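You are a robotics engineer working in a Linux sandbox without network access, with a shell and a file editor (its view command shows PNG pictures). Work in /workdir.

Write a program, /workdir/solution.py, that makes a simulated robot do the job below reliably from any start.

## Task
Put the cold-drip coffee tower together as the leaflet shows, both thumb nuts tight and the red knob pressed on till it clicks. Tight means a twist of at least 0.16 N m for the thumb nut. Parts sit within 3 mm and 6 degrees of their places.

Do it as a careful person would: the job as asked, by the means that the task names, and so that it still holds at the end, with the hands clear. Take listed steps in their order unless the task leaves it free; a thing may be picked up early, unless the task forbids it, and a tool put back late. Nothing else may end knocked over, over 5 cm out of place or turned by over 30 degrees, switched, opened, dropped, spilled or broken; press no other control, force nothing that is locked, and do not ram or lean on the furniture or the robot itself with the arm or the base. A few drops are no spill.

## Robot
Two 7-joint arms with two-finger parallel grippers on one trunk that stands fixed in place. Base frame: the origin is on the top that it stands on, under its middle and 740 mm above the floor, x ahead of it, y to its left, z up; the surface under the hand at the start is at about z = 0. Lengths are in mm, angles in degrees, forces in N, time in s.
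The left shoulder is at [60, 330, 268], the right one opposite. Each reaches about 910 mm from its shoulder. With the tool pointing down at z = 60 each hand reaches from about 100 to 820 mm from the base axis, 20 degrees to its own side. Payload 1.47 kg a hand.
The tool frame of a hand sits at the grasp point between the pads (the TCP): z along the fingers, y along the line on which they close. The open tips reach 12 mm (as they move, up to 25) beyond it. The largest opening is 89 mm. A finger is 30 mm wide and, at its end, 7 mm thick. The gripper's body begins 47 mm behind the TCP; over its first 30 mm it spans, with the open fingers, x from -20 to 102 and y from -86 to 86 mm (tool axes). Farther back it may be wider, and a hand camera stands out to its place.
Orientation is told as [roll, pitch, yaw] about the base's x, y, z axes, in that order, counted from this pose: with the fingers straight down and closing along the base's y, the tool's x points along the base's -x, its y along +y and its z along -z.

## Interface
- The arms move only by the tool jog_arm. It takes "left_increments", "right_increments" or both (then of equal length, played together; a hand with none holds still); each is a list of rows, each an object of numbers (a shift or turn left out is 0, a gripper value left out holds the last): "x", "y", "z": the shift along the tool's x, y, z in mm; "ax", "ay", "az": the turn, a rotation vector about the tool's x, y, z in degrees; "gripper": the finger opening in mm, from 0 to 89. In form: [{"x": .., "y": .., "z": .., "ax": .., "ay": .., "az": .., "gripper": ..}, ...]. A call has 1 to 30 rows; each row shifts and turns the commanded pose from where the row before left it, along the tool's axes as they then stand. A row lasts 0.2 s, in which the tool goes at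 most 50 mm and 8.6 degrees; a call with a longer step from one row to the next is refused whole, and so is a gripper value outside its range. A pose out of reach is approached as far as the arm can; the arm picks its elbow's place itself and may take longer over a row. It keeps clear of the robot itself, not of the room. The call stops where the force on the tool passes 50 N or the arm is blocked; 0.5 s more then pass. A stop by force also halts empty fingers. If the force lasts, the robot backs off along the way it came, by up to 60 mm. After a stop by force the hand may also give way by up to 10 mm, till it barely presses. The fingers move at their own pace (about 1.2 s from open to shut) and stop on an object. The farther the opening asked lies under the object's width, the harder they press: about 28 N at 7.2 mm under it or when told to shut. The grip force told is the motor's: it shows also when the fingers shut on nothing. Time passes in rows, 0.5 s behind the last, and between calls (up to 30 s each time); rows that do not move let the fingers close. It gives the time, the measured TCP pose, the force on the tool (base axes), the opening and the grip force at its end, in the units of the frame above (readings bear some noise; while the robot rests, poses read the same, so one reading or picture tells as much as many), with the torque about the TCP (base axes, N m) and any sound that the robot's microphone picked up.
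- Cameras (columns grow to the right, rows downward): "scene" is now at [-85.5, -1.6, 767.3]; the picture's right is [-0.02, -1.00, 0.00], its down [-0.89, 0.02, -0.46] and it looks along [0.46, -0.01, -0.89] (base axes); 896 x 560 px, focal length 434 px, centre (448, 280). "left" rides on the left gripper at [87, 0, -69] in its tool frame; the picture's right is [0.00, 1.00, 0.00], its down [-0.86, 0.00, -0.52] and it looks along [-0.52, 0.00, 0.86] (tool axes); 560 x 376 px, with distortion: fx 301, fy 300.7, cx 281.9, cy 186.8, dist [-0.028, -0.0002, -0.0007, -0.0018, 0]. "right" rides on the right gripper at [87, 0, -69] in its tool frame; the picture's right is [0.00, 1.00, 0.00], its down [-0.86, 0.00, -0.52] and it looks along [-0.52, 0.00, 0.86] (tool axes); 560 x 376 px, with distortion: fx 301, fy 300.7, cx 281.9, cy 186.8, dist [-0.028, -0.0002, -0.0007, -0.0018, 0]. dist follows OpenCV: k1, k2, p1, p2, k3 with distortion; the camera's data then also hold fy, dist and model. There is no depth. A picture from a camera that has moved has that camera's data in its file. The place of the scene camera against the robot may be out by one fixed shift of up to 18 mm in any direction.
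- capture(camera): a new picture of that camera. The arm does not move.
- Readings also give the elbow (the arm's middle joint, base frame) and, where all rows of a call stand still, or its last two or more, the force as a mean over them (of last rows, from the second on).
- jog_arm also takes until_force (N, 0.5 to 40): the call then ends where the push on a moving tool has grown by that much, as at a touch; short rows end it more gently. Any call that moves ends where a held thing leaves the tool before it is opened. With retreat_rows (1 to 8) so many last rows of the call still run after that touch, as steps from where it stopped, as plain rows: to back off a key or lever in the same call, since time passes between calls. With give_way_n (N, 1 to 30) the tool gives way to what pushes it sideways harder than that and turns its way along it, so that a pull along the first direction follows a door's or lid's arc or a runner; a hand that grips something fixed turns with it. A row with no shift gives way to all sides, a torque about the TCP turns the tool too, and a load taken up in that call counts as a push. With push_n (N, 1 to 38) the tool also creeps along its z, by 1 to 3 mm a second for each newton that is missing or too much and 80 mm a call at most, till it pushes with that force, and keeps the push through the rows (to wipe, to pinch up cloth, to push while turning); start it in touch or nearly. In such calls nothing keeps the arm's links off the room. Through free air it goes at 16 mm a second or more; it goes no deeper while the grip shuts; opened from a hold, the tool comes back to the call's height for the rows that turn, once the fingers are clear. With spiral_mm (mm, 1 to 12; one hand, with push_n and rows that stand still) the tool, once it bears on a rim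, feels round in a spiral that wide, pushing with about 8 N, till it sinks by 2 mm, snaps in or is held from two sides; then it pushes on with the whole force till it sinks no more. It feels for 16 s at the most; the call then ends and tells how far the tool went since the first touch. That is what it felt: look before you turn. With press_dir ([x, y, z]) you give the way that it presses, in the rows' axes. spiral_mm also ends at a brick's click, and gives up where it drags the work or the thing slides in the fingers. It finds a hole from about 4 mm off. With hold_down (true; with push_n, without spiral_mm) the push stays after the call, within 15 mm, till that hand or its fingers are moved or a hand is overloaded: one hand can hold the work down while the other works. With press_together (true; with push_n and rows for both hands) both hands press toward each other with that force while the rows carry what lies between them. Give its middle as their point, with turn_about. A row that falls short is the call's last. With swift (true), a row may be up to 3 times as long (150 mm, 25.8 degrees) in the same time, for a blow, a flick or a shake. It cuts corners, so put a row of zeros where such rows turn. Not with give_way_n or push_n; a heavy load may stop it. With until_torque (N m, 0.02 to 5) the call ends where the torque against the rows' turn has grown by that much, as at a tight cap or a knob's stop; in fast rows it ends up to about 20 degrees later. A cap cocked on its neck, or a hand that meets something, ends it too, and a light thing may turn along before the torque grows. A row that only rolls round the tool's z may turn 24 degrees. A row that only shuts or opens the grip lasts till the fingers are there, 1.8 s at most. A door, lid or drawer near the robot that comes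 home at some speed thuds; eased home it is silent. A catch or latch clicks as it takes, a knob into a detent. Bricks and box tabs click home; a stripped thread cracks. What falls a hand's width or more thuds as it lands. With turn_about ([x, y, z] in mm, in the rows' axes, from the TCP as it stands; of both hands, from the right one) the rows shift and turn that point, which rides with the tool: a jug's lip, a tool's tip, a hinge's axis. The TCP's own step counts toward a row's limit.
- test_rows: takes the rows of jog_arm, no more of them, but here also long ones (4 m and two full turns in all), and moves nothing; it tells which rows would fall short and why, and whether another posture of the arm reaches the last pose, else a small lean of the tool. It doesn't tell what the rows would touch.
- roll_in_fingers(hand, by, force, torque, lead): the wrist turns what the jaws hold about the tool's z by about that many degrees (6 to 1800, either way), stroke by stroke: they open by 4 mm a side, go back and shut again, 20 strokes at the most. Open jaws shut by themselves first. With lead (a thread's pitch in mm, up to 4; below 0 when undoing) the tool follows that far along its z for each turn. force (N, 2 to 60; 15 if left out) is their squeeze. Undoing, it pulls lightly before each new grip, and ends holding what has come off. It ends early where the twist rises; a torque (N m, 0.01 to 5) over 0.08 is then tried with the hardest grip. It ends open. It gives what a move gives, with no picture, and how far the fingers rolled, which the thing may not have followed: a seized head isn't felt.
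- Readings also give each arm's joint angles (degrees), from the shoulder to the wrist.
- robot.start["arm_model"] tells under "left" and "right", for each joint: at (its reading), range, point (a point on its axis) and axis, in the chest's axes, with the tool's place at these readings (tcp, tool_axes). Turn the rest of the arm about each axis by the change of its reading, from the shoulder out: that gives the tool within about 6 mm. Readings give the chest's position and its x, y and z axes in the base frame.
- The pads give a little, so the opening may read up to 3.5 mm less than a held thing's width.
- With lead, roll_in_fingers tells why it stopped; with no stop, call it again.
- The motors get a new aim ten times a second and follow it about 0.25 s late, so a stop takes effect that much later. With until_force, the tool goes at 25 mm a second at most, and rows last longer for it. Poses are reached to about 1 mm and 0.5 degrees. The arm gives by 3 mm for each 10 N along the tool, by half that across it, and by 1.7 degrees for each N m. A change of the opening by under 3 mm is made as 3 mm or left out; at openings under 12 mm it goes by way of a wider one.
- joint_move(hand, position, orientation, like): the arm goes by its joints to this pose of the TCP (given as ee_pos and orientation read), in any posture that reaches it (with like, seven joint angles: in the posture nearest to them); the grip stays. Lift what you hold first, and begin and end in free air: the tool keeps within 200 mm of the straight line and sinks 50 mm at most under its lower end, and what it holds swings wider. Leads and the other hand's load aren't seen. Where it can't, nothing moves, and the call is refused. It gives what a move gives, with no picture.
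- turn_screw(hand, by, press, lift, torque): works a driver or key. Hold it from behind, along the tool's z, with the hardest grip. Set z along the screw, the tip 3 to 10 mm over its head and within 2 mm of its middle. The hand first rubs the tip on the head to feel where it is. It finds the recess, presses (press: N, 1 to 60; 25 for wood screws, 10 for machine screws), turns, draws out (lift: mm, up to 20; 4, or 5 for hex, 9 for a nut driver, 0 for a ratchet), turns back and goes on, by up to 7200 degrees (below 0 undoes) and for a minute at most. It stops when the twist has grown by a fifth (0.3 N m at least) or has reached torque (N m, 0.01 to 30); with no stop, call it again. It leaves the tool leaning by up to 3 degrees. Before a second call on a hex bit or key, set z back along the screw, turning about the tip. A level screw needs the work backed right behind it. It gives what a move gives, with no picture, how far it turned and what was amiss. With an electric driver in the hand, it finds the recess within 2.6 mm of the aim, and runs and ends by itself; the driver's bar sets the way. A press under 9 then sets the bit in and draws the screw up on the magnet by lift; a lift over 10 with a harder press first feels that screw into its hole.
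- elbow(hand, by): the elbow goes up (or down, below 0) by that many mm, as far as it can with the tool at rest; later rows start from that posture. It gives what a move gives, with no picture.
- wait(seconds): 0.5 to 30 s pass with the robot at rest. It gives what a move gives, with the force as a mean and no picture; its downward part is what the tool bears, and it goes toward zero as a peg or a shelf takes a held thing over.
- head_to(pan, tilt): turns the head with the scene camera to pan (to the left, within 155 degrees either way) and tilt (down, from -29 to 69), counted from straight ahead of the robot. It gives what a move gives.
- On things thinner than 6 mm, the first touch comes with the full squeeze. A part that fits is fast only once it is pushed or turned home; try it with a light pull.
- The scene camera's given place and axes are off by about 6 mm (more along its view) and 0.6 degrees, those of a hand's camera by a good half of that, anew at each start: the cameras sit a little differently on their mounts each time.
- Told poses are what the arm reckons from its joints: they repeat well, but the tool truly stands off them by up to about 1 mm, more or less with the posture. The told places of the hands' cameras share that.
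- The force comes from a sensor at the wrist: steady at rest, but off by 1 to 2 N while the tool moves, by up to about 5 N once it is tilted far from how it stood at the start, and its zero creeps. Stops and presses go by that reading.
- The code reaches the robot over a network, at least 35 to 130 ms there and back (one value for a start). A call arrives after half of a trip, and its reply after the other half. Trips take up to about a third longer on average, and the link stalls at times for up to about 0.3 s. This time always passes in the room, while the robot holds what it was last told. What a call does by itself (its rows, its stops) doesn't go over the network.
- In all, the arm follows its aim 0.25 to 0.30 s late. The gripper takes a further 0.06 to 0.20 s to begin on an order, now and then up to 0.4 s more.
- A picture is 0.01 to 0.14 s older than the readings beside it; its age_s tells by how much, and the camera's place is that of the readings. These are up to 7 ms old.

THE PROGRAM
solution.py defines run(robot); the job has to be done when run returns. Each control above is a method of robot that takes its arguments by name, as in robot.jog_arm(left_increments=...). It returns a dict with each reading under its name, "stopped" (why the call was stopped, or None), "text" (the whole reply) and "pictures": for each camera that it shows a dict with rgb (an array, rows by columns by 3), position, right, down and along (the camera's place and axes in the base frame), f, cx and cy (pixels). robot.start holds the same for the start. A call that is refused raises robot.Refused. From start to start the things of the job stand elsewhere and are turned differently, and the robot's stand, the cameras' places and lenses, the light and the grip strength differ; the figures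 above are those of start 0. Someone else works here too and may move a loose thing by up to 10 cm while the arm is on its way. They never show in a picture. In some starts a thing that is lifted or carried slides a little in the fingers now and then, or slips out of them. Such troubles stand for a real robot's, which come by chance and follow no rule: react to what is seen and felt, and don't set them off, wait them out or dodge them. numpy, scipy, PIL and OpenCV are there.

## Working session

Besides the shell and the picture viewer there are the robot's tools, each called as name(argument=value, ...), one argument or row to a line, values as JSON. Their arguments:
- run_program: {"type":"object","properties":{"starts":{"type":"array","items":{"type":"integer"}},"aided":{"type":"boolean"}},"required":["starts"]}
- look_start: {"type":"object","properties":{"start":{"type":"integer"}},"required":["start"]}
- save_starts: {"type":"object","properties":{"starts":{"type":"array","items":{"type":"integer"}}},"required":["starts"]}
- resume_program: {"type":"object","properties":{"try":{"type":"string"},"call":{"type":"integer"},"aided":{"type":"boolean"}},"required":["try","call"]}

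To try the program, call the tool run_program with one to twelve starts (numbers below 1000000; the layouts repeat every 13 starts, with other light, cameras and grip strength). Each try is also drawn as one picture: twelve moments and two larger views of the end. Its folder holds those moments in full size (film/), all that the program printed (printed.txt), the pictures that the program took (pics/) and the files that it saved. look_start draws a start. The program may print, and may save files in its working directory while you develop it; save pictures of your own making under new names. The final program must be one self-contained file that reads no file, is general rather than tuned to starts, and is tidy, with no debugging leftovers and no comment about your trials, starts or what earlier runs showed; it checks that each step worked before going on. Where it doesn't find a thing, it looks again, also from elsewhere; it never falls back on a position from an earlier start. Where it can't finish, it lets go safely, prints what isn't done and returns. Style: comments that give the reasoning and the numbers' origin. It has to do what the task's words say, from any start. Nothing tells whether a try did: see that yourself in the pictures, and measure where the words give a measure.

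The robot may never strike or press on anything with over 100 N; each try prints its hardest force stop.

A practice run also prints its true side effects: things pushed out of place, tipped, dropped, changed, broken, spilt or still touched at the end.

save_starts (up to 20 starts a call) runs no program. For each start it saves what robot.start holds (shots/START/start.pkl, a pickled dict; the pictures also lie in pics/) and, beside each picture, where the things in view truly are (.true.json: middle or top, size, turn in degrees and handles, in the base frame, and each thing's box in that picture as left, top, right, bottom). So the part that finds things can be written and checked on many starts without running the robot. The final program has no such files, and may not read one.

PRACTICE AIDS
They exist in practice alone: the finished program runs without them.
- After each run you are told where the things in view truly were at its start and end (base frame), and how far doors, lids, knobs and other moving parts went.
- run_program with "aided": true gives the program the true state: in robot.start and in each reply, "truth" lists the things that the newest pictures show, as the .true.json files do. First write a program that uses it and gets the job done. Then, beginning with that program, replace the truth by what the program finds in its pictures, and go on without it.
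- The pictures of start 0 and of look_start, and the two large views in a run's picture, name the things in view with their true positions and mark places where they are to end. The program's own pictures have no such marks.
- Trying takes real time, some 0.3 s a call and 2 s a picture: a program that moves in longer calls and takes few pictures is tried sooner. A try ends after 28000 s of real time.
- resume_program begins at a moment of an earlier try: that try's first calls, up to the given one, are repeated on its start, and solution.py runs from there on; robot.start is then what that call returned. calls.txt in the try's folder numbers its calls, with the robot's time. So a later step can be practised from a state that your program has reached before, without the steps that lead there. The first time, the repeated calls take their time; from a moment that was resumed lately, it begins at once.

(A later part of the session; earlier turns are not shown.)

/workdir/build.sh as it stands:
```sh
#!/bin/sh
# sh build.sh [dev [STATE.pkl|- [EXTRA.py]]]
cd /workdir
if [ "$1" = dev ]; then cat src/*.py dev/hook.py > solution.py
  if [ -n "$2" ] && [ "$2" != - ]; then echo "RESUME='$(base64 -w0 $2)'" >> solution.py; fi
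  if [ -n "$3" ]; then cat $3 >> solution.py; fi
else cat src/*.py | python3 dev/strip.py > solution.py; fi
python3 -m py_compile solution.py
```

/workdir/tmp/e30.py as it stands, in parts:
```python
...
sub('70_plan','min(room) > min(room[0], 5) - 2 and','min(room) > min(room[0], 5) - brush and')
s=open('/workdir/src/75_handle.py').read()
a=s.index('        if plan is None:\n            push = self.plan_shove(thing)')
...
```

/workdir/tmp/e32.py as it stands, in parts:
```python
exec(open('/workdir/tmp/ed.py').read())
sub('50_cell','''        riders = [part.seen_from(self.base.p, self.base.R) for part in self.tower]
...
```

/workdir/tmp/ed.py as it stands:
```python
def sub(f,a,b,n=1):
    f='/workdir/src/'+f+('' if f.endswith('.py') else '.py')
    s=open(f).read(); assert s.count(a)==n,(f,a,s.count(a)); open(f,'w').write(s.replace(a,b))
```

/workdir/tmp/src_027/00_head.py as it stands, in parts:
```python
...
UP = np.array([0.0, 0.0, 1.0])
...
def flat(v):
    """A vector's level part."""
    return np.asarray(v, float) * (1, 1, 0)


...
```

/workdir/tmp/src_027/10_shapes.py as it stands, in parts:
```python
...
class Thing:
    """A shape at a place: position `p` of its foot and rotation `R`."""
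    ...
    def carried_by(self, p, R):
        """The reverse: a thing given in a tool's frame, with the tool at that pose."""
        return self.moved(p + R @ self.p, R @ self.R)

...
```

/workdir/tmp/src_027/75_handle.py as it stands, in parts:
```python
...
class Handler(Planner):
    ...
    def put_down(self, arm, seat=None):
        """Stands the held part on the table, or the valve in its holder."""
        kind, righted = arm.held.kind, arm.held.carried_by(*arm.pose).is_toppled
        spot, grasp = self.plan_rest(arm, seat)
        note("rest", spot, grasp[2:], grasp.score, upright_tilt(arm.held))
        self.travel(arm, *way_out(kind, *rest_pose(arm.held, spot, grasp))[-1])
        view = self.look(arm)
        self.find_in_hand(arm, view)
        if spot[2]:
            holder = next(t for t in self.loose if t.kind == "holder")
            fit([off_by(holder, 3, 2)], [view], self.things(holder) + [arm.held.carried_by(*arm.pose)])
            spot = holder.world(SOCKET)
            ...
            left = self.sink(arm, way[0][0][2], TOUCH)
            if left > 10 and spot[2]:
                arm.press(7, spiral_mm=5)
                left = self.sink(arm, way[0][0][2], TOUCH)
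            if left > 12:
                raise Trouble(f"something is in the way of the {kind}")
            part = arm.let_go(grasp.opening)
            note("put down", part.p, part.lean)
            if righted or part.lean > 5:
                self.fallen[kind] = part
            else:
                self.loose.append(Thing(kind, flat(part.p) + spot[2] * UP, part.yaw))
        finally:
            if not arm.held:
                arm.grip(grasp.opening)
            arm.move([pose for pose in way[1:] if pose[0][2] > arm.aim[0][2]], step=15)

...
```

```bash
cd /workdir && cat src/70_plan.py && cat src/60_survey.py
```

```text
# ---------------------------------------------------------------- choosing grasps

# One step of the leaflet. The part is lined up on `onto`, `x` mm along it. Its
# foot ends `seat` mm over the table, and the close fit begins `entry` mm above
# that. It is gripped across `width`, with the fingertips `tips` mm over its foot.
Step = collections.namedtuple("Step", "kind onto seat entry width tips x", defaults=[0.0])
STEPS = [
    Step("carafe", "base", 16.0, 6.5, 45, 52.5),
    Step("funnel", "carafe", 71.0, 7.0, 48, 7.5),
    Step("walnut", "base", 118.0, 77.5, 58, 2.5),
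    Step("cylinder", "walnut", 98.0, 30.0, 42, 43.0),
    Step("filter", "cylinder", 102.0, 54.0, 6, 58.0),
    Step("dish", "filter", 150.0, 24.0, 46, 7.0),
    Step("beech", "base", 196.0, 21.0, 58, 2.5),
    Step("nut", "base", 211.5, 5.5, 24, 5.0, -POST_X),
    Step("nut", "base", 211.5, 5.5, 24, 5.0, POST_X),
    Step("tank", "beech", 186.0, 20.0, 56, 52.0),
    Step("valve", "tank", 178.0, 31.0, 8, 88.0),
    Step("lid", "valve", 257.5, 29.0, 56, 7.5),
    # The valve's pin is too thin to go by; the lid's hole holds it to 0.7 mm.
    Step("knob", "lid", 277.5, 8.5, 20, 4.0),
]
STEP_OF = {step.kind: step for step in STEPS}
# Where a toppled part is gripped: the height along its axis, and its width there.
WAISTS = {"carafe": (16, 58), "funnel": (12, 48), "cylinder": (31, 52), "filter": (22, 6), "dish": (10.5, 46),
          "nut": (9, 24), "tank": (42, 56), "valve": (56, 8), "lid": (10.5, 56), "knob": (7, 20)}
# A way to hold a part: the fingers lean by `tilt`, the hand is `shift` mm off the
# middle toward its camera, which is on the side of that bearing.
Grasp = collections.namedtuple("Grasp", "score arm tilt shift width camera opening")
# Low over the table the hand tilts from where its camera meets the top to where its wrist does.
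TILTS = (-40, 62)


def grasp_pose(thing, grasp):
    """Where the tool must be to hold a thing. Tilted, a corner of the 31 mm wide fingers hangs lower."""
    R, corner = tool_axes(grasp.camera, grasp.tilt), 15.5 * abs(np.sin(np.radians(grasp.tilt)))
    if thing.is_toppled:
        tips = thing.world((0, 0, WAISTS[thing.kind][0])) + grasp.shift * heading(grasp.camera)
        tips[2] = max(tips[2] - 8, max(thing.rims()[:, 2].min(), 0) + 2 + corner)
        if thing.lean > 135:
            # Only that low corner gets at a flat part, so it comes onto the axis.
            tips += 15.5 * np.sign(grasp.tilt) * flat(R[:, 0])
    else:
        leaning, height = righting(thing.R[:, 2]).T, max(STEP_OF[thing.kind].tips, 2.5 + corner)
        R, tips = leaning @ R, thing.p + leaning @ (grasp.shift * heading(grasp.camera) + height * UP)
    return tips - tip_reach(grasp.width) * R[:, 2], R


def upright_tilt(held):
    """The tilt of the tool at which a thing, given in the tool's frame, is upright."""
    return float(np.degrees(np.arctan2(held.R[0, 2], -held.R[2, 2])))


def rest_pose(held, spot, grasp):
    """Where the tool must be to lower a held thing on a spot, with the fingers clear of the table."""
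    R = tool_axes(grasp.camera, grasp.tilt)
    part = held.carried_by(np.zeros(3), R)
    tips = hand_points(round(grasp.width))
    lowest = min(part.rims()[:, 2].min(), (tips[tips[:, 2] > 0] @ R[2]).min() - 2 + spot[2])
    return spot - flat(part.middle) - lowest * UP, R


def way_out(kind, p, R):
    """From a grasp straight up, out of any socket, then back along the fingers."""
    lifted = p + (36 if kind == "valve" else 8) * UP
    return [(p, R)] + [(lifted - back * R[:, 2], R) for back in (0, 25, 50, 75)]


class Planner(Survey):
    """Chooses the hand, the side to grip from, and where to set a part down."""

    def __init__(self, robot):
        super().__init__(robot)
        self.tried = collections.Counter()  # grasps begun, by part, arm and tilt
        self.wanted = None  # the loose part that a hand last went for

    def seat_of(self, step):
        """The part where it belongs, on the axis of what takes it."""
        onto = next(t for t in self.tower if t.kind == step.onto)
        return Thing(step.kind, flat(onto.world((step.x, 0, onto.height))) + step.seat * UP, R=self.base.R)

    def over_tower(self, part):
        """How far a part must rise to pass above the whole tower."""
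        return max(t.p[2] + t.height for t in self.tower) + 18 - part.rims()[:, 2].min()

    def is_on_tower(self, part):
        return part.middle[2] > 22 and self.base.distance(flat(part.middle)[None] + 10 * UP)[0] < 5

    def way_to(self, thing, grasp):
        """The poses from a grasp of a thing into the open; in the tower the only way is up."""
        p, R = grasp_pose(thing, grasp)
        if not self.is_on_tower(thing) or thing.is_toppled:
            return way_out(thing.kind, p, R)
        return [(p + rise * UP, R) for rise in (0, 8, *np.linspace(16, max(self.over_tower(thing), 40), 8))]

    def best_grasp(self, grasps, way_of, close, but=(), least=1.5):
        """The grasp with the most room along its way. The `close` things are bound to
        be near the fingers; they only must not be touched."""
        ways = [way_of(grasp) for grasp in grasps]
        costs = []
        for grasp, way in zip(grasps, ways):
            _, distance, twist = grasp.arm.polar(*way[0])
            # In mm of room: a wound wrist, a stretched arm and tight fingers cost a little, a doubtful posture much.
            costs.append(abs(twist) / 90 + abs(distance - 420) / 200 + (20 + grasp.width - grasp.opening) / 4
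                         + 12 * grasp.arm.may_balk(way[-1]))
        best = grasps[0]._replace(score=-np.inf)
        for k in np.argsort(costs):
            # Past 10 mm more room is no gain.
            needed = max(best.score + costs[k], least)
            if needed >= 10:
                break
            arm, skin = grasps[k].arm, hand_points(grasps[k].opening)
            gap = min(self.way_gap(arm, ways[k], skin, [*close, *but], needed), 10)
            if gap > needed and self.way_gap(arm, ways[k][:3], skin, but) > min(least, 0.5):
                best = grasps[k]._replace(score=gap - costs[k])
        return best

    def best_side(self, thing, arm, tilt, shift, spares=(20, 10, 4), but=(), least=1.5):
        """The best side from which to hold a thing where it is."""
        width = WAISTS[thing.kind][1] if thing.is_toppled else STEP_OF[thing.kind].width
        if not thing.is_round:
            sides = bearing(righting(thing.R[:, 2]) @ thing.R[:, 0]) + np.array([0, 180])
        elif thing.is_toppled and thing.lean < 170:
            # Where room is short, the shutting fingers may turn it a little.
            sides = bearing(thing.R[:, 2]) + np.array([0, 180] if least else [0, 180, 20, 200, -20, 160])
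        else:
            sides = np.arange(0, 360, 5.0 if self.is_on_tower(thing) else 10.0)
        under = [t for t in self.tower[1:] if t.p[2] + t.height < thing.p[2] + STEP_OF[thing.kind].tips + 12]
        grasps = [Grasp(0, arm, tilt, shift, width, camera, width + spare) for camera in sides for spare in spares]
        if thing.is_toppled:
            # Of the two sides, the one from which the hand has less far to tilt to stand it up.
            needs = [abs(upright_tilt(thing.seen_from(*grasp_pose(thing, grasp))) - np.mean(TILTS)) for grasp in grasps]
            grasps = [grasp for grasp, need in zip(grasps, needs) if need < min(needs) + 20]
        return self.best_grasp(grasps, lambda grasp: self.way_to(thing, grasp), [thing, *under], but, least)

    def side_for_seat(self, seat, grasp):
        return self.best_side(seat, grasp.arm, grasp.tilt, grasp.shift, spares=(12,))

    def plan(self, thing, seat=None, but=(), least=1.5):
        """The best grasp of a thing, and whether it can go from there straight into
        its seat; None if no hand can get at it."""
        options = []
        # In a tight corner a round part may sit at the pads' edge.
        shifts = (0, 20, -20, 40, -40) if not thing.is_round else (0,) if least else (0, 10, -10)
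        for tilt in (62, 52, 42, -40, 30, -30, 15, -15, 0) if thing.is_toppled else (0, 15, -15, 30, -30, 42, -42):
            for arm, shift in itertools.product(self.arms, shifts):
                # A grasp that was tried twice in vain gives way to others.
                cost = abs(tilt) / 8 + abs(shift) / 10 + 8 * (self.tried[thing.kind, arm, tilt] // 2)
                pick = self.best_side(thing, arm, tilt, shift, but=but, least=least)
                if not np.isfinite(pick.score):
                    continue
                if thing.is_toppled:
                    # What counts most is how nearly upright it can be set down.
                    need = upright_tilt(thing.seen_from(*grasp_pose(thing, pick)))
                    options.append((pick.score - cost - abs(need - np.clip(need, *TILTS)) / 2, pick, False))
                    continue
                # Tilted far, the camera looks nearly level and can't judge how far off the seat is.
                if seat and (abs(tilt) <= 15 or thing.kind == "valve"):
                    place = self.side_for_seat(seat, pick)
                    options.append((min(pick.score, place.score + 4) - cost, pick, True))
                # Setting a part down on the way is worth as much as 6 mm of room; the valve can't stand.
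                if thing.kind != "valve":
                    options.append((pick.score - cost - 6, pick, False))
            options = [option for option in options if np.isfinite(option[0])]
            if options and not thing.is_toppled and tilt <= 0 and max(o[0] for o in options) > 4 - abs(tilt) / 4:
                break
        return max(options, key=first)[1:] if options else None

    def in_the_way(self, thing):
        """A part that stands on a shelf or over its edge."""
        for other in self.loose:
            if other.kind in STEP_OF and other.is_round and other.kind != "valve" and not thing.is_round:
                if thing.distance(flat(other.middle)[None] + thing.middle[2] * UP)[0] < other.radius + 2:
                    return other
        return None

    def neighbours(self, thing, within):
        """The parts that near a thing which could be set down elsewhere, the nearest first."""
        others = [t for t in self.loose if t.kind in STEP_OF and t.kind != "valve" and t is not thing]
        gaps = [(thing.distance(t.rims(), exact=within).min(), t) for t in others]
        return [other for gap, other in sorted(gaps, key=first) if gap < within]

    def blocker(self, thing):
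        """The nearest part without which a hand could get at a thing; the hand reaches 115 mm to the side."""
        for other in self.neighbours(thing, 115)[:3]:
            if self.plan(thing, but=[other]) and self.plan(other):
                return other
        return None

    def shove_way(self, thing, along, grasp):
        """The way of the shut fingers: from 5 mm behind a part, low down, up as from a grasp; then 75 mm along."""
        R, skin = tool_axes(grasp.camera, grasp.tilt), hand_points(0)
        p = flat(thing.middle - tip_reach(0) * R[:, 2]) + (max(thing.rims()[:, 2].min(), 0) + 3 - (skin @ R[2]).min()) * UP
        skin = skin[::3] @ R.T
        while thing.distance(p + skin).min() < 5:
            p = p - 3 * along
        return way_out(thing.kind, p, R) + [(p + mm * along, R) for mm in (25, 50, 75)]

    def plan_shove(self, thing, brush):
        """The arm and the way by which a part is pushed clearest of all else, or None.
        Other things may stand `brush` mm into the part's way."""
        rims, others, options = thing.rims(), self.things(thing), []
        inside = min(depth_in(self.table, thing.middle), 100)
        for along in heading(np.arange(0, 360, 20.0)):
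            room = [min(t.distance(rims + mm * along, exact=70).min() for t in others) for mm in range(0, 71, 10)]
            if min(room) > min(room[0], 5) - brush and depth_in(self.table, thing.middle + 70 * along) > inside:
                options.append((room[-1], along))
        for _, along in sorted(options, key=first, reverse=True):
            for tilt in (0, 25, -25, 45):
                grasps = [Grasp(0, arm, tilt, 0, 0, camera, 0) for arm in self.arms for camera in range(0, 360, 20)]
                best = self.best_grasp(grasps, functools.partial(self.shove_way, thing, along), [thing])
                if np.isfinite(best.score):
                    return best.arm, self.shove_way(thing, along, best)
        return None

    def free_spots(self, kind):
        """Places on the table with room for a part, the best first."""
        spots = np.array([(x, y, 0.0) for x in range(160, 600, 30) for y in range(-420, 421, 30)])
        spots = spots[depth_in(self.table, spots) > 120]
        room = np.min([t.distance(spots + z * UP, exact=300) for t in self.things() for z in (5, 60, 150)], axis=0)
        room -= Thing(kind, (0, 0, 0)).radius
        # 70 mm round it let the open hand in from any side; the middle suits both arms.
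        worth = np.minimum(room, 70) - np.linalg.norm(spots - (330, 0, 0), axis=1) / 12
        return [spots[k] for k in np.argsort(-worth)[:60] if room[k] > 15]

    def is_handy(self, part, seat):
        """Whether a part that is let go so can go from there into its seat or, if it
        comes to lie on its side, be gripped at the slant that it takes to stand it up."""
        if part.is_toppled:
            lying = part.moved(part.p, turn_z(bearing(part.R[:, 2])) @ turn((0, 90, 0)))
            lying.p += flat(part.middle - lying.middle) - lying.rims()[:, 2].min() * UP
            return any(self.best_side(lying, arm, -30, 0).score > 5 for arm in self.arms)
        if seat is None or part.kind == "valve":
            return True
        plan = self.plan(Thing(part.kind, flat(part.middle), part.yaw), seat)
        return plan is not None and plan[1]

    def plan_rest(self, arm, seat=None):
        """Where and how to set the held part down: upright, so that it can go from there into its
        seat, and the valve in its holder. If the hand can't tilt so far, a part from its side
        is laid in the open as it was, and one from its head is tipped over as far as can be."""
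        held, need, spots = arm.held, upright_tilt(arm.held), self.free_spots(arm.held.kind)
        sockets = [holder.world(SOCKET) for holder in self.loose if holder.kind == "holder"]
        choices = []
        if TILTS[0] - 12 < need < TILTS[1] + 12:
            choices.append([(spot, need) for spot in (sockets if held.kind == "valve" else spots[:30])])
        if held.kind != "valve" and abs(need - np.clip(need, *TILTS)) < 12 or abs(wrap(need - arm.grasp.tilt)) > 135:
            choices += [[(spot, share * np.clip(need, *TILTS)) for spot in spots[:30]] for share in (1, 0.85)]
        choices.append([(spot, arm.grasp.tilt) for spot in spots])
        for options, choosy in itertools.product(choices, (True, False)):
            for spot, tilt in options:
                grasps = [arm.grasp._replace(tilt=float(tilt), camera=camera, opening=arm.grasp.width + 20)
                          for camera in range(0, 360, 10)]
                down = self.best_grasp(grasps, lambda grasp: way_out(held.kind, *rest_pose(held, spot, grasp)), [])
                if down.score > 0 and (not choosy or self.is_handy(held.carried_by(*rest_pose(held, spot, down)), seat)):
                    return spot, down
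        raise Trouble(f"there is no room to set the {held.kind} down")


# ---------------------------------------------------------------- finding the parts

# Large and plain things come first: once found, they can't be taken for others.
SEARCH_ORDER = ("leaflet", "base", "tank", "walnut", "beech", "holder", "lid", "dish", "funnel",
                "cylinder", "carafe", "filter", "knob", "nut", "nut")
# Poses to look from, in rounds: x, y, z and the camera's side for the left hand,
# mirrored for the right. All lie over the leaflet, which is 265 mm high.
LOOKOUTS = ((), ((190, 50, 330, 0), (520, 220, 420, 0)),
            ((330, 220, 430, 110), (330, 400, 430, -120), (620, 150, 380, -20), (120, 130, 380, -60)))
SOCKET = np.array([40.0, 0.0, 6.0])  # where the valve stands in its holder


def off_by(thing, mm, degrees):
    """How far off a thing may be, for `fit`. One that stands can hardly rise or lean."""
    yaw = 0 if thing.is_round else degrees
    return thing, (mm, mm, 0.4, 0.2, 0.2, yaw) if thing.stands else (1.5, 1.5, 1.5, 2, 2, yaw)


class Survey(Cell):
    """Finds the things on the table, and keeps an eye on them."""

    def __init__(self, robot):
        super().__init__(robot)
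        self.scene_mount = np.zeros(7)

    def look(self, arm):
        return arm.look(self.other(arm).body())

    def overview(self):
        picture = self.link("capture", camera="scene")["pictures"]["scene"]
        view = View(picture, self.arms[0].body() + self.arms[1].body())
        view.correct(self.scene_mount)
        return view

    def look_from(self, arm, poses):
        """Pictures from those of the poses that the hand can get to."""
        views = []
        for p, R in poses:
            if self.way_gap(arm, [(p, R)], arm.skin()) > 10 and not arm.may_balk((p, R)):
                try:
                    self.travel(arm, p, R)
                except Refusal:
                    continue
                views.append(self.look(arm))
        self.park(arm)
        return views

    def outline_table(self, view):
        """The hands keep over the table, for a wall may stand right behind any edge,
        and over the strip in which the arms stand and their elbows swing."""
        green = cv2.morphologyEx((view.odds("table") > 0.6).astype(np.uint8), cv2.MORPH_OPEN, np.ones((7, 7)))
        _, labels, stats, _ = cv2.connectedComponentsWithStats(green)
        pixels = np.argwhere(labels == 1 + stats[1:, cv2.CC_STAT_AREA].argmax())[::7, ::-1]
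        top = view.on_level(pixels, 0)[:, :2]
        self.table = ConvexHull(top).equations
        self.room = ConvexHull(np.vstack([top, list(itertools.product((-400, 400), (-450, 450)))])).equations

    def refine(self, thing, views, reaches=(7, 5, 3, 2, 2)):
        """Fits a standing thing to its edges in the nearest views. Gives the share
        of them that was found, or None if no view shows it."""
        top = thing.p + thing.height * UP
        views = [v for v in views if v.shows(v.project(top), 10) and not v.hidden(top[None], self.things(thing))[0]]
        views = sorted(views, key=lambda v: length(v.eye - top))[:4]
        return fit([off_by(thing, 5, 3)], views, self.things(thing), reaches=reaches)[0] if views else None

    def is_gone(self, thing, views):
        """Whether the bare table shows where a thing was known to stand; through the clear carafe it shows by half."""
        return any(view.share("table", thing, self.things(thing)) > 0.8 for view in views)

    def missing(self, kinds):
        kinds = list(kinds)
        for thing in self.loose + self.tower:
            if thing.kind in kinds:
                kinds.remove(thing.kind)
        return kinds

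    def search(self, kinds, views):
        """Looks for things of these kinds in the pictures, by colour and then by their edges."""
        chart, found = Map(views), []
        for kind in kinds:
            score, thing = chart.best(kind, self.things())
            note("found", kind, score, thing.p, thing.yaw)
            # Clear things score 0.2 to 0.6, the others over 0.4; the arms' white flanges pass for a filter at 0.4.
            if score > (0.5 if kind == "filter" else 0.2):
                self.loose.append(thing)
                found.append(thing)
                if kind == "holder":
                    self.find_valve(thing, views)
        for thing in found:
            shelves = [t for t in self.loose if t.kind in ("walnut", "beech") and thing.is_round]
            thing.p[2] = 10 * any(t.distance(thing.p + 5 * UP[None])[0] < 0 for t in shelves)
        # Until the cameras are trued on the base, the pictures don't agree on edges.
        self.prune([t for t in found if self.tower], views)

    def prune(self, things, views):
        """Forgets those of the things whose edges the pictures don't bear out."""
        for thing in things:
            found = None if thing.kind == "leaflet" else self.refine(thing, views)
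            note("refined", thing.kind, found, thing.p, thing.yaw)
            if found is not None and found < 0.3:
                self.loose.remove(thing)

    def find_valve(self, holder, views):
        """The holder looks alike from both ends, but for the valve in one of them."""
        self.loose = [t for t in self.loose if t.kind != "valve" or not t.stands]
        if self.missing(["valve"]) and "valve" not in self.fallen:
            ends = [holder.moved(holder.p, holder.R @ turn_z(half)) for half in (0, 180)]
            stems = [Thing("stem", end.world(SOCKET), solids=SHAPES["valve"][2:]) for end in ends]
            brass = [sum(view.share("brass", stem, self.things(holder)) for view in views) for stem in stems]
            note("valve", brass)
            holder.R = ends[int(np.argmax(brass))].R
            self.loose.append(Thing("valve", holder.world(SOCKET)))

    def find_leaflet(self, views):
        """It is large and mostly half hidden, so it takes all the pictures to place it."""
        for leaflet in (t for t in self.loose if t.kind == "leaflet"):
            score, seen = Map(views, leaflet.p[:2], 420).best("leaflet", self.things(leaflet))
            note("leaflet", score, seen.p, seen.yaw)
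            if score > 0.3:
                leaflet.p, leaflet.R = seen.p, seen.R

    def rounds(self):
        """Pictures from ever more places."""
        for spots in LOOKOUTS:
            views = []
            for arm, mirror in zip(self.arms, (1, -1)):
                views += self.look_from(arm, [(np.array([x, mirror * y, z], float), tool_axes(mirror * side))
                                              for x, y, z, side in spots])
            yield views if spots else [self.overview()] + [self.look(arm) for arm in self.arms]

    def survey(self, views=()):
        """Brings the stock of standing things up to date, looking from more places
        while one is missing. Gives all the pictures."""
        views = list(views)
        for number, more in enumerate(self.rounds()):
            views += more
            if number == 1:
                self.find_leaflet(views)
                self.loose = [t for t in self.loose if t.kind == "leaflet" or not self.is_gone(t, views)]
                self.prune([t for t in self.loose if t.stands], views)
            if number >= 1:
                self.search([kind for kind in self.missing(SEARCH_ORDER) if kind not in self.fallen], views)
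                if not set(self.missing(SEARCH_ORDER)) - set(self.fallen):
                    break
        return views

    def look_at_base(self, arm, spots):
        """Views from over the base. Each spot is a step back toward the shoulder, a height and a turn of the wrist."""
        out = flat(self.base.p) - arm.shoulder
        over = arm.shoulder + unit(out) * np.clip(length(out), 260, 570)
        return self.look_from(arm, [(over - back * unit(out) + z * UP, tool_axes(bearing(out) + twist))
                                    for back, z, twist in spots])

    def calibrate(self, arm):
        """Finds the hand camera's mount error from views of the tower's base, with the wrist turned all ways."""
        views = self.look_at_base(arm, ((0, 380, -120), (0, 270, -120), (0, 270, -40), (0, 270, 40),
                                        (0, 270, 120), (70, 290, 120)))
        self.tower[0] = Map(views, self.base.p[:2], 200).best("base", self.things(self.base))[1]
        found, = fit([off_by(self.base, 10, 3)], views, mount=arm.mount, reaches=(16, 12, 8, 5, 3, 2, 2))
        self.move_tower(self.base.moved(self.base.p))
        note("calibrated", arm.side, arm.mount, found, self.base.p, self.base.yaw)
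        if found < 0.6:
            raise Trouble(f"the {arm.side} camera doesn't make out the tower's base")
        return views

    def calibrate_scene(self):
        """Trues the scene camera on the base, and gives its picture. It may be 25 mm out, more than
        the fit catches, so the fit starts from the shift that the colours show, and also from none."""
        scene, fits = self.overview(), []
        seen = Map([scene], self.base.p[:2], 200).best("base", self.things(self.base))[1]
        for shift, reach in itertools.product((flat(self.base.p - seen.p), np.zeros(3)), (9, 16)):
            mount = np.r_[shift @ scene.told_axes, np.zeros(4)]
            scene.correct(mount)
            found, = fit([(self.base, np.zeros(6))], [scene], mount=mount, reaches=(reach, 7, 5, 3, 2, 2))
            fits.append((found, mount))
        found, self.scene_mount = max(fits, key=first)
        note("scene", np.array([f for f, _ in fits]), self.scene_mount)
        if found < 0.4:
            raise Trouble("the scene camera doesn't make out the tower's base")
        scene.correct(self.scene_mount)
        return scene

    def get_bearings(self):
        """Finds the base and the leaflet roughly, trues all cameras on the base, then finds the rest."""
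        self.loose, self.tower, self.scene_mount[:] = [], [], 0
        for arm in self.arms:
            arm.mount[:] = 0
            arm.go([(flat(arm.pose[0]) + max(arm.pose[0][2], 400) * UP, arm.pose[1])])
        for arm in self.arms:
            arm.swing(arm.home)
        self.link("head_to", pan=0, tilt=62)
        self.outline_table(self.overview())
        views = []
        for more in self.rounds():
            views += more
            self.search(self.missing(("leaflet", "base")), views)
            if not self.missing(("leaflet", "base")):
                break
        self.tower = [t for t in self.loose if t.kind == "base"]
        if not self.tower:
            raise Trouble("the tower's base is nowhere to be seen")
        self.loose.remove(self.base)
        self.choose_homes()
        views = [view for arm in self.arms for view in self.calibrate(arm)]
        self.find_leaflet(views + [self.calibrate_scene()])
        self.survey(views)
```

```bash
cd /workdir && python3 - <<'E'
exec(open('/workdir/tmp/ed.py').read())
sub('75_handle','''        kind, righted = arm.held.kind, arm.held.carried_by(*arm.pose).is_toppled
''','''        kind = arm.held.kind
''')
sub('75_handle','''            if righted or part.lean > 5:
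                self.fallen[kind] = part
            else:
                self.loose.append(Thing(kind, flat(part.p) + spot[2] * UP, part.yaw))
''','''            # One that was taken up lying may have turned in the fingers, so it is looked at from all round.
            if self.wanted.is_toppled or part.lean > 5:
                self.fallen[kind] = part
            else:
                self.wanted = Thing(kind, flat(part.p) + spot[2] * UP, part.yaw)
                self.loose.append(self.wanted)
''')
sub('70_plan','''self.wanted = None  # the loose part that a hand last went for''','''self.wanted = None  # the part that a hand last went for, as it lay on the table''')
E
grep -n "wanted" src/*.py; cat dev/hook.py | head -80; cat dev/strip.py
```

```text
src/70_plan.py:77:        self.wanted = None  # the part that a hand last went for, as it lay on the table
src/75_handle.py:47:        arm, self.wanted = grasp.arm, thing
src/75_handle.py:142:            if self.wanted.is_toppled or part.lean > 5:
src/75_handle.py:145:                self.wanted = Thing(kind, flat(part.p) + spot[2] * UP, part.yaw)
src/75_handle.py:146:                self.loose.append(self.wanted)
src/75_handle.py:200:        self.wanted = thing
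src/90_job.py:114:        if self.wanted in self.loose and (troubles > 1 or not self.wanted.stands):
src/90_job.py:115:            self.loose.remove(self.wanted)
src/90_job.py:116:            self.fallen[self.wanted.kind] = self.wanted


# ======== dev hooks
import sys, pickle, traceback, time, copy, base64
np.set_printoptions(precision=2, suppress=True, linewidth=200)
NAMES={'tower base':'base','glass carafe':'carafe','drip funnel':'funnel','walnut shelf':'walnut','grounds cylinder':'cylinder','stemmed filter':'filter','spreader dish':'dish','beech shelf':'beech','water tank':'tank','drip valve':'valve','tank lid':'lid','thumb nut':'nut','valve knob':'knob','draining holder':'holder','leaflet':'leaflet'}
JOB=[]; LOG=[]; LOOKS=[]; CALLS=[0]; START=[]; RESUME=None
pk=lambda ts:[(t.kind,t.p,t.R) for t in ts]
def save_state(name):
    j=JOB[0]
    pickle.dump(dict(start=START[0],now={k:v for k,v in j.link.now.items() if k not in('pictures','truth')},calls=CALLS[0],loose=pk(j.loose),tower=pk(j.tower),done=j.done,fallen={k:v and pk([v])[0] for k,v in j.fallen.items()},scene=j.scene_mount,table=j.table,room=j.room,
        arms=[dict(mount=a.mount,home=a.home,aim=a.aim,lost=pk([a.lost])[0] if a.lost else None,held=pk([a.held])[0] if a.held else None,grasp=a.grasp._replace(arm=None)._asdict() if a.grasp else None) for a in j.arms]),open(f'state_{name}_call{CALLS[0]}.pkl','wb'))
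def load_state(s,robot):
    class F: start=s['start']
    j=Job(F); j.link.robot=robot; j.link.now.update(s['now']); T=lambda x:Thing(x[0],x[1],R=x[2]) if x else None
    j.loose,j.tower=[T(x) for x in s['loose']],[T(x) for x in s['tower']]; j.done,j.scene_mount,j.table,j.room=s['done'],s['scene'],s['table'],s['room']
    for a,d in zip(j.arms,s['arms']):
        a.mount,a.aim,a.lost,a.held=d['mount'],d['aim'],T(d['lost']),T(d['held']); a.set_home(d['home'])
        a.grasp=Grasp(**{k:d['grasp'].get(k,0) for k in Grasp._fields})._replace(arm=a) if d['grasp'] else None
    j.fallen={k:T(v) for k,v in s.get('fallen',{}).items()}; j.fallen.update({a.lost.kind:a.lost for a in j.arms if a.lost})
    for a in j.arms: a.lost=None
    CALLS[0]=s['calls']; START[:]=[s['start']]
    return j
def note(*a):
    j=JOB[0]
    if a[0]=='STEP': save_state('%02d'%a[1]+('t%d'%a[2] if a[2] else ''))
    LOG[0].write('%.0f #%d '%(j.link.now['t'],len(LOOKS)-1)+' '.join(('%.2f'%x if isinstance(x,float) else str(np.array(x,float)) if isinstance(x,tuple) else str(x)) for x in a).replace('\n',' | ')+'\n'); LOG[0].flush()
_call=Link.__call__
def _logged(self,control,**kw):
    r=_call(self,control,**kw); CALLS[0]+=1
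    LOG[1].write('%s %s -> %s\n'%(control,{k:(len(v) if k.endswith('increments') else v) for k,v in kw.items()},r.get('text','').replace('\n',' | ')[:2000]))
    if control=='capture':
        j=JOB[0]; c=kw['camera']; pic=dict(r['pictures'][c]); name='look_%03d'%len(LOOKS); LOOKS.append(name)
        cv2.imwrite(name+'.png',pic.pop('rgb')[:,:,::-1])
        arm=[a for a in j.arms if a.side==c]
        pickle.dump(dict(pic=pic,camera=c,state={k:v for k,v in self.now.items() if k not in('pictures','truth')},truth=r.get('truth'),loose=pk(j.loose),tower=pk(j.tower),scene=j.scene_mount.copy(),
            mount=arm[0].mount.copy() if arm else None,cam=arm[0].camera if arm else None,held=pk([arm[0].held])[0] if arm and arm[0].held else None),open(name+'.pkl','wb'))
    return r
Link.__call__=_logged
_init=Job.__init__
def _i(self,robot):
    JOB.append(self); s=dict(robot.start); s.pop('truth',None)
    s['pictures']={c:{k:v for k,v in p.items() if k!='rgb'} for c,p in s['pictures'].items()}; START.append(s)
    _init(self,robot)
Job.__init__=_i
_run=run
def main(robot):
    if RESUME: j=load_state(pickle.loads(base64.b64decode(RESUME)),robot); j.build(); j.stand_clear(); print('done',j.done)
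    else: _run(robot)
def run(robot):
    LOG.extend([open('log.txt','w'),open('wire.txt','w')]); t0=time.process_time()
    try: main(robot)
    except Exception:
        LOG[0].write(traceback.format_exc()); print(traceback.format_exc()[-300:])
    note('END cpu',time.process_time()-t0)
    for f in LOG: f.close()
"""stdin -> stdout without the practice notes; complains about what is left unused"""
import ast,sys
src=sys.stdin.read(); lines=src.split('\n')
drop={k for n in ast.walk(ast.parse(src)) if isinstance(n,ast.Expr) and isinstance(n.value,ast.Call) and getattr(n.value.func,'id','')=='note' for k in range(n.lineno-1,n.end_lineno)}
src='\n'.join(l for k,l in enumerate(lines) if k not in drop)
for a,b in [('        touched = arm.shift(','        arm.shift('),('            before = onto.p\n',''),
            ('found = fit_near(part, spread + (0 if part.is_round else 1,), [self.look(arm)]','fit_near(part, spread + (0 if part.is_round else 1,), [self.look(arm)]')]:
    if a not in src: print('strip: no',a,file=sys.stderr)
    src=src.replace(a,b)
tree=ast.parse(src)
for f in ast.walk(tree):
    if isinstance(f,ast.FunctionDef):
        names=[n for n in ast.walk(f) if isinstance(n,ast.Name)]
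        for v in ({n.id for n in names if isinstance(n.ctx,ast.Store)}|{a.arg for a in f.args.args})-{n.id for n in names if isinstance(n.ctx,ast.Load)}-{'_','self'}:
            print('unused',f.name,v,file=sys.stderr)
used={n.id for n in ast.walk(tree) if isinstance(n,ast.Name) and isinstance(n.ctx,ast.Load)}|{n.attr for n in ast.walk(tree) if isinstance(n,ast.Attribute) and isinstance(n.ctx,ast.Load)}
for f in ast.walk(tree):
    if isinstance(f,(ast.FunctionDef,ast.ClassDef)) and f.name not in used and not f.name.startswith('__') and f.name!='run': print('never called',f.name,file=sys.stderr)
    if isinstance(f,ast.Attribute) and isinstance(f.ctx,ast.Store) and f.attr not in used: print('never read',f.attr,file=sys.stderr)
sys.stdout.write(src)
```

```bash
cd /workdir && sh build.sh && awk 'length>125' solution.py | head; wc -l solution.py; cp solution.py tmp/final_030.py; rm -rf tmp/src_030; cp -r src tmp/src_030; sh build.sh dev && tail -3 solution.py
```

```text
2311 solution.py
        LOG[0].write(traceback.format_exc()); print(traceback.format_exc()[-300:])
    note('END cpu',time.process_time()-t0)
    for f in LOG: f.close()
```

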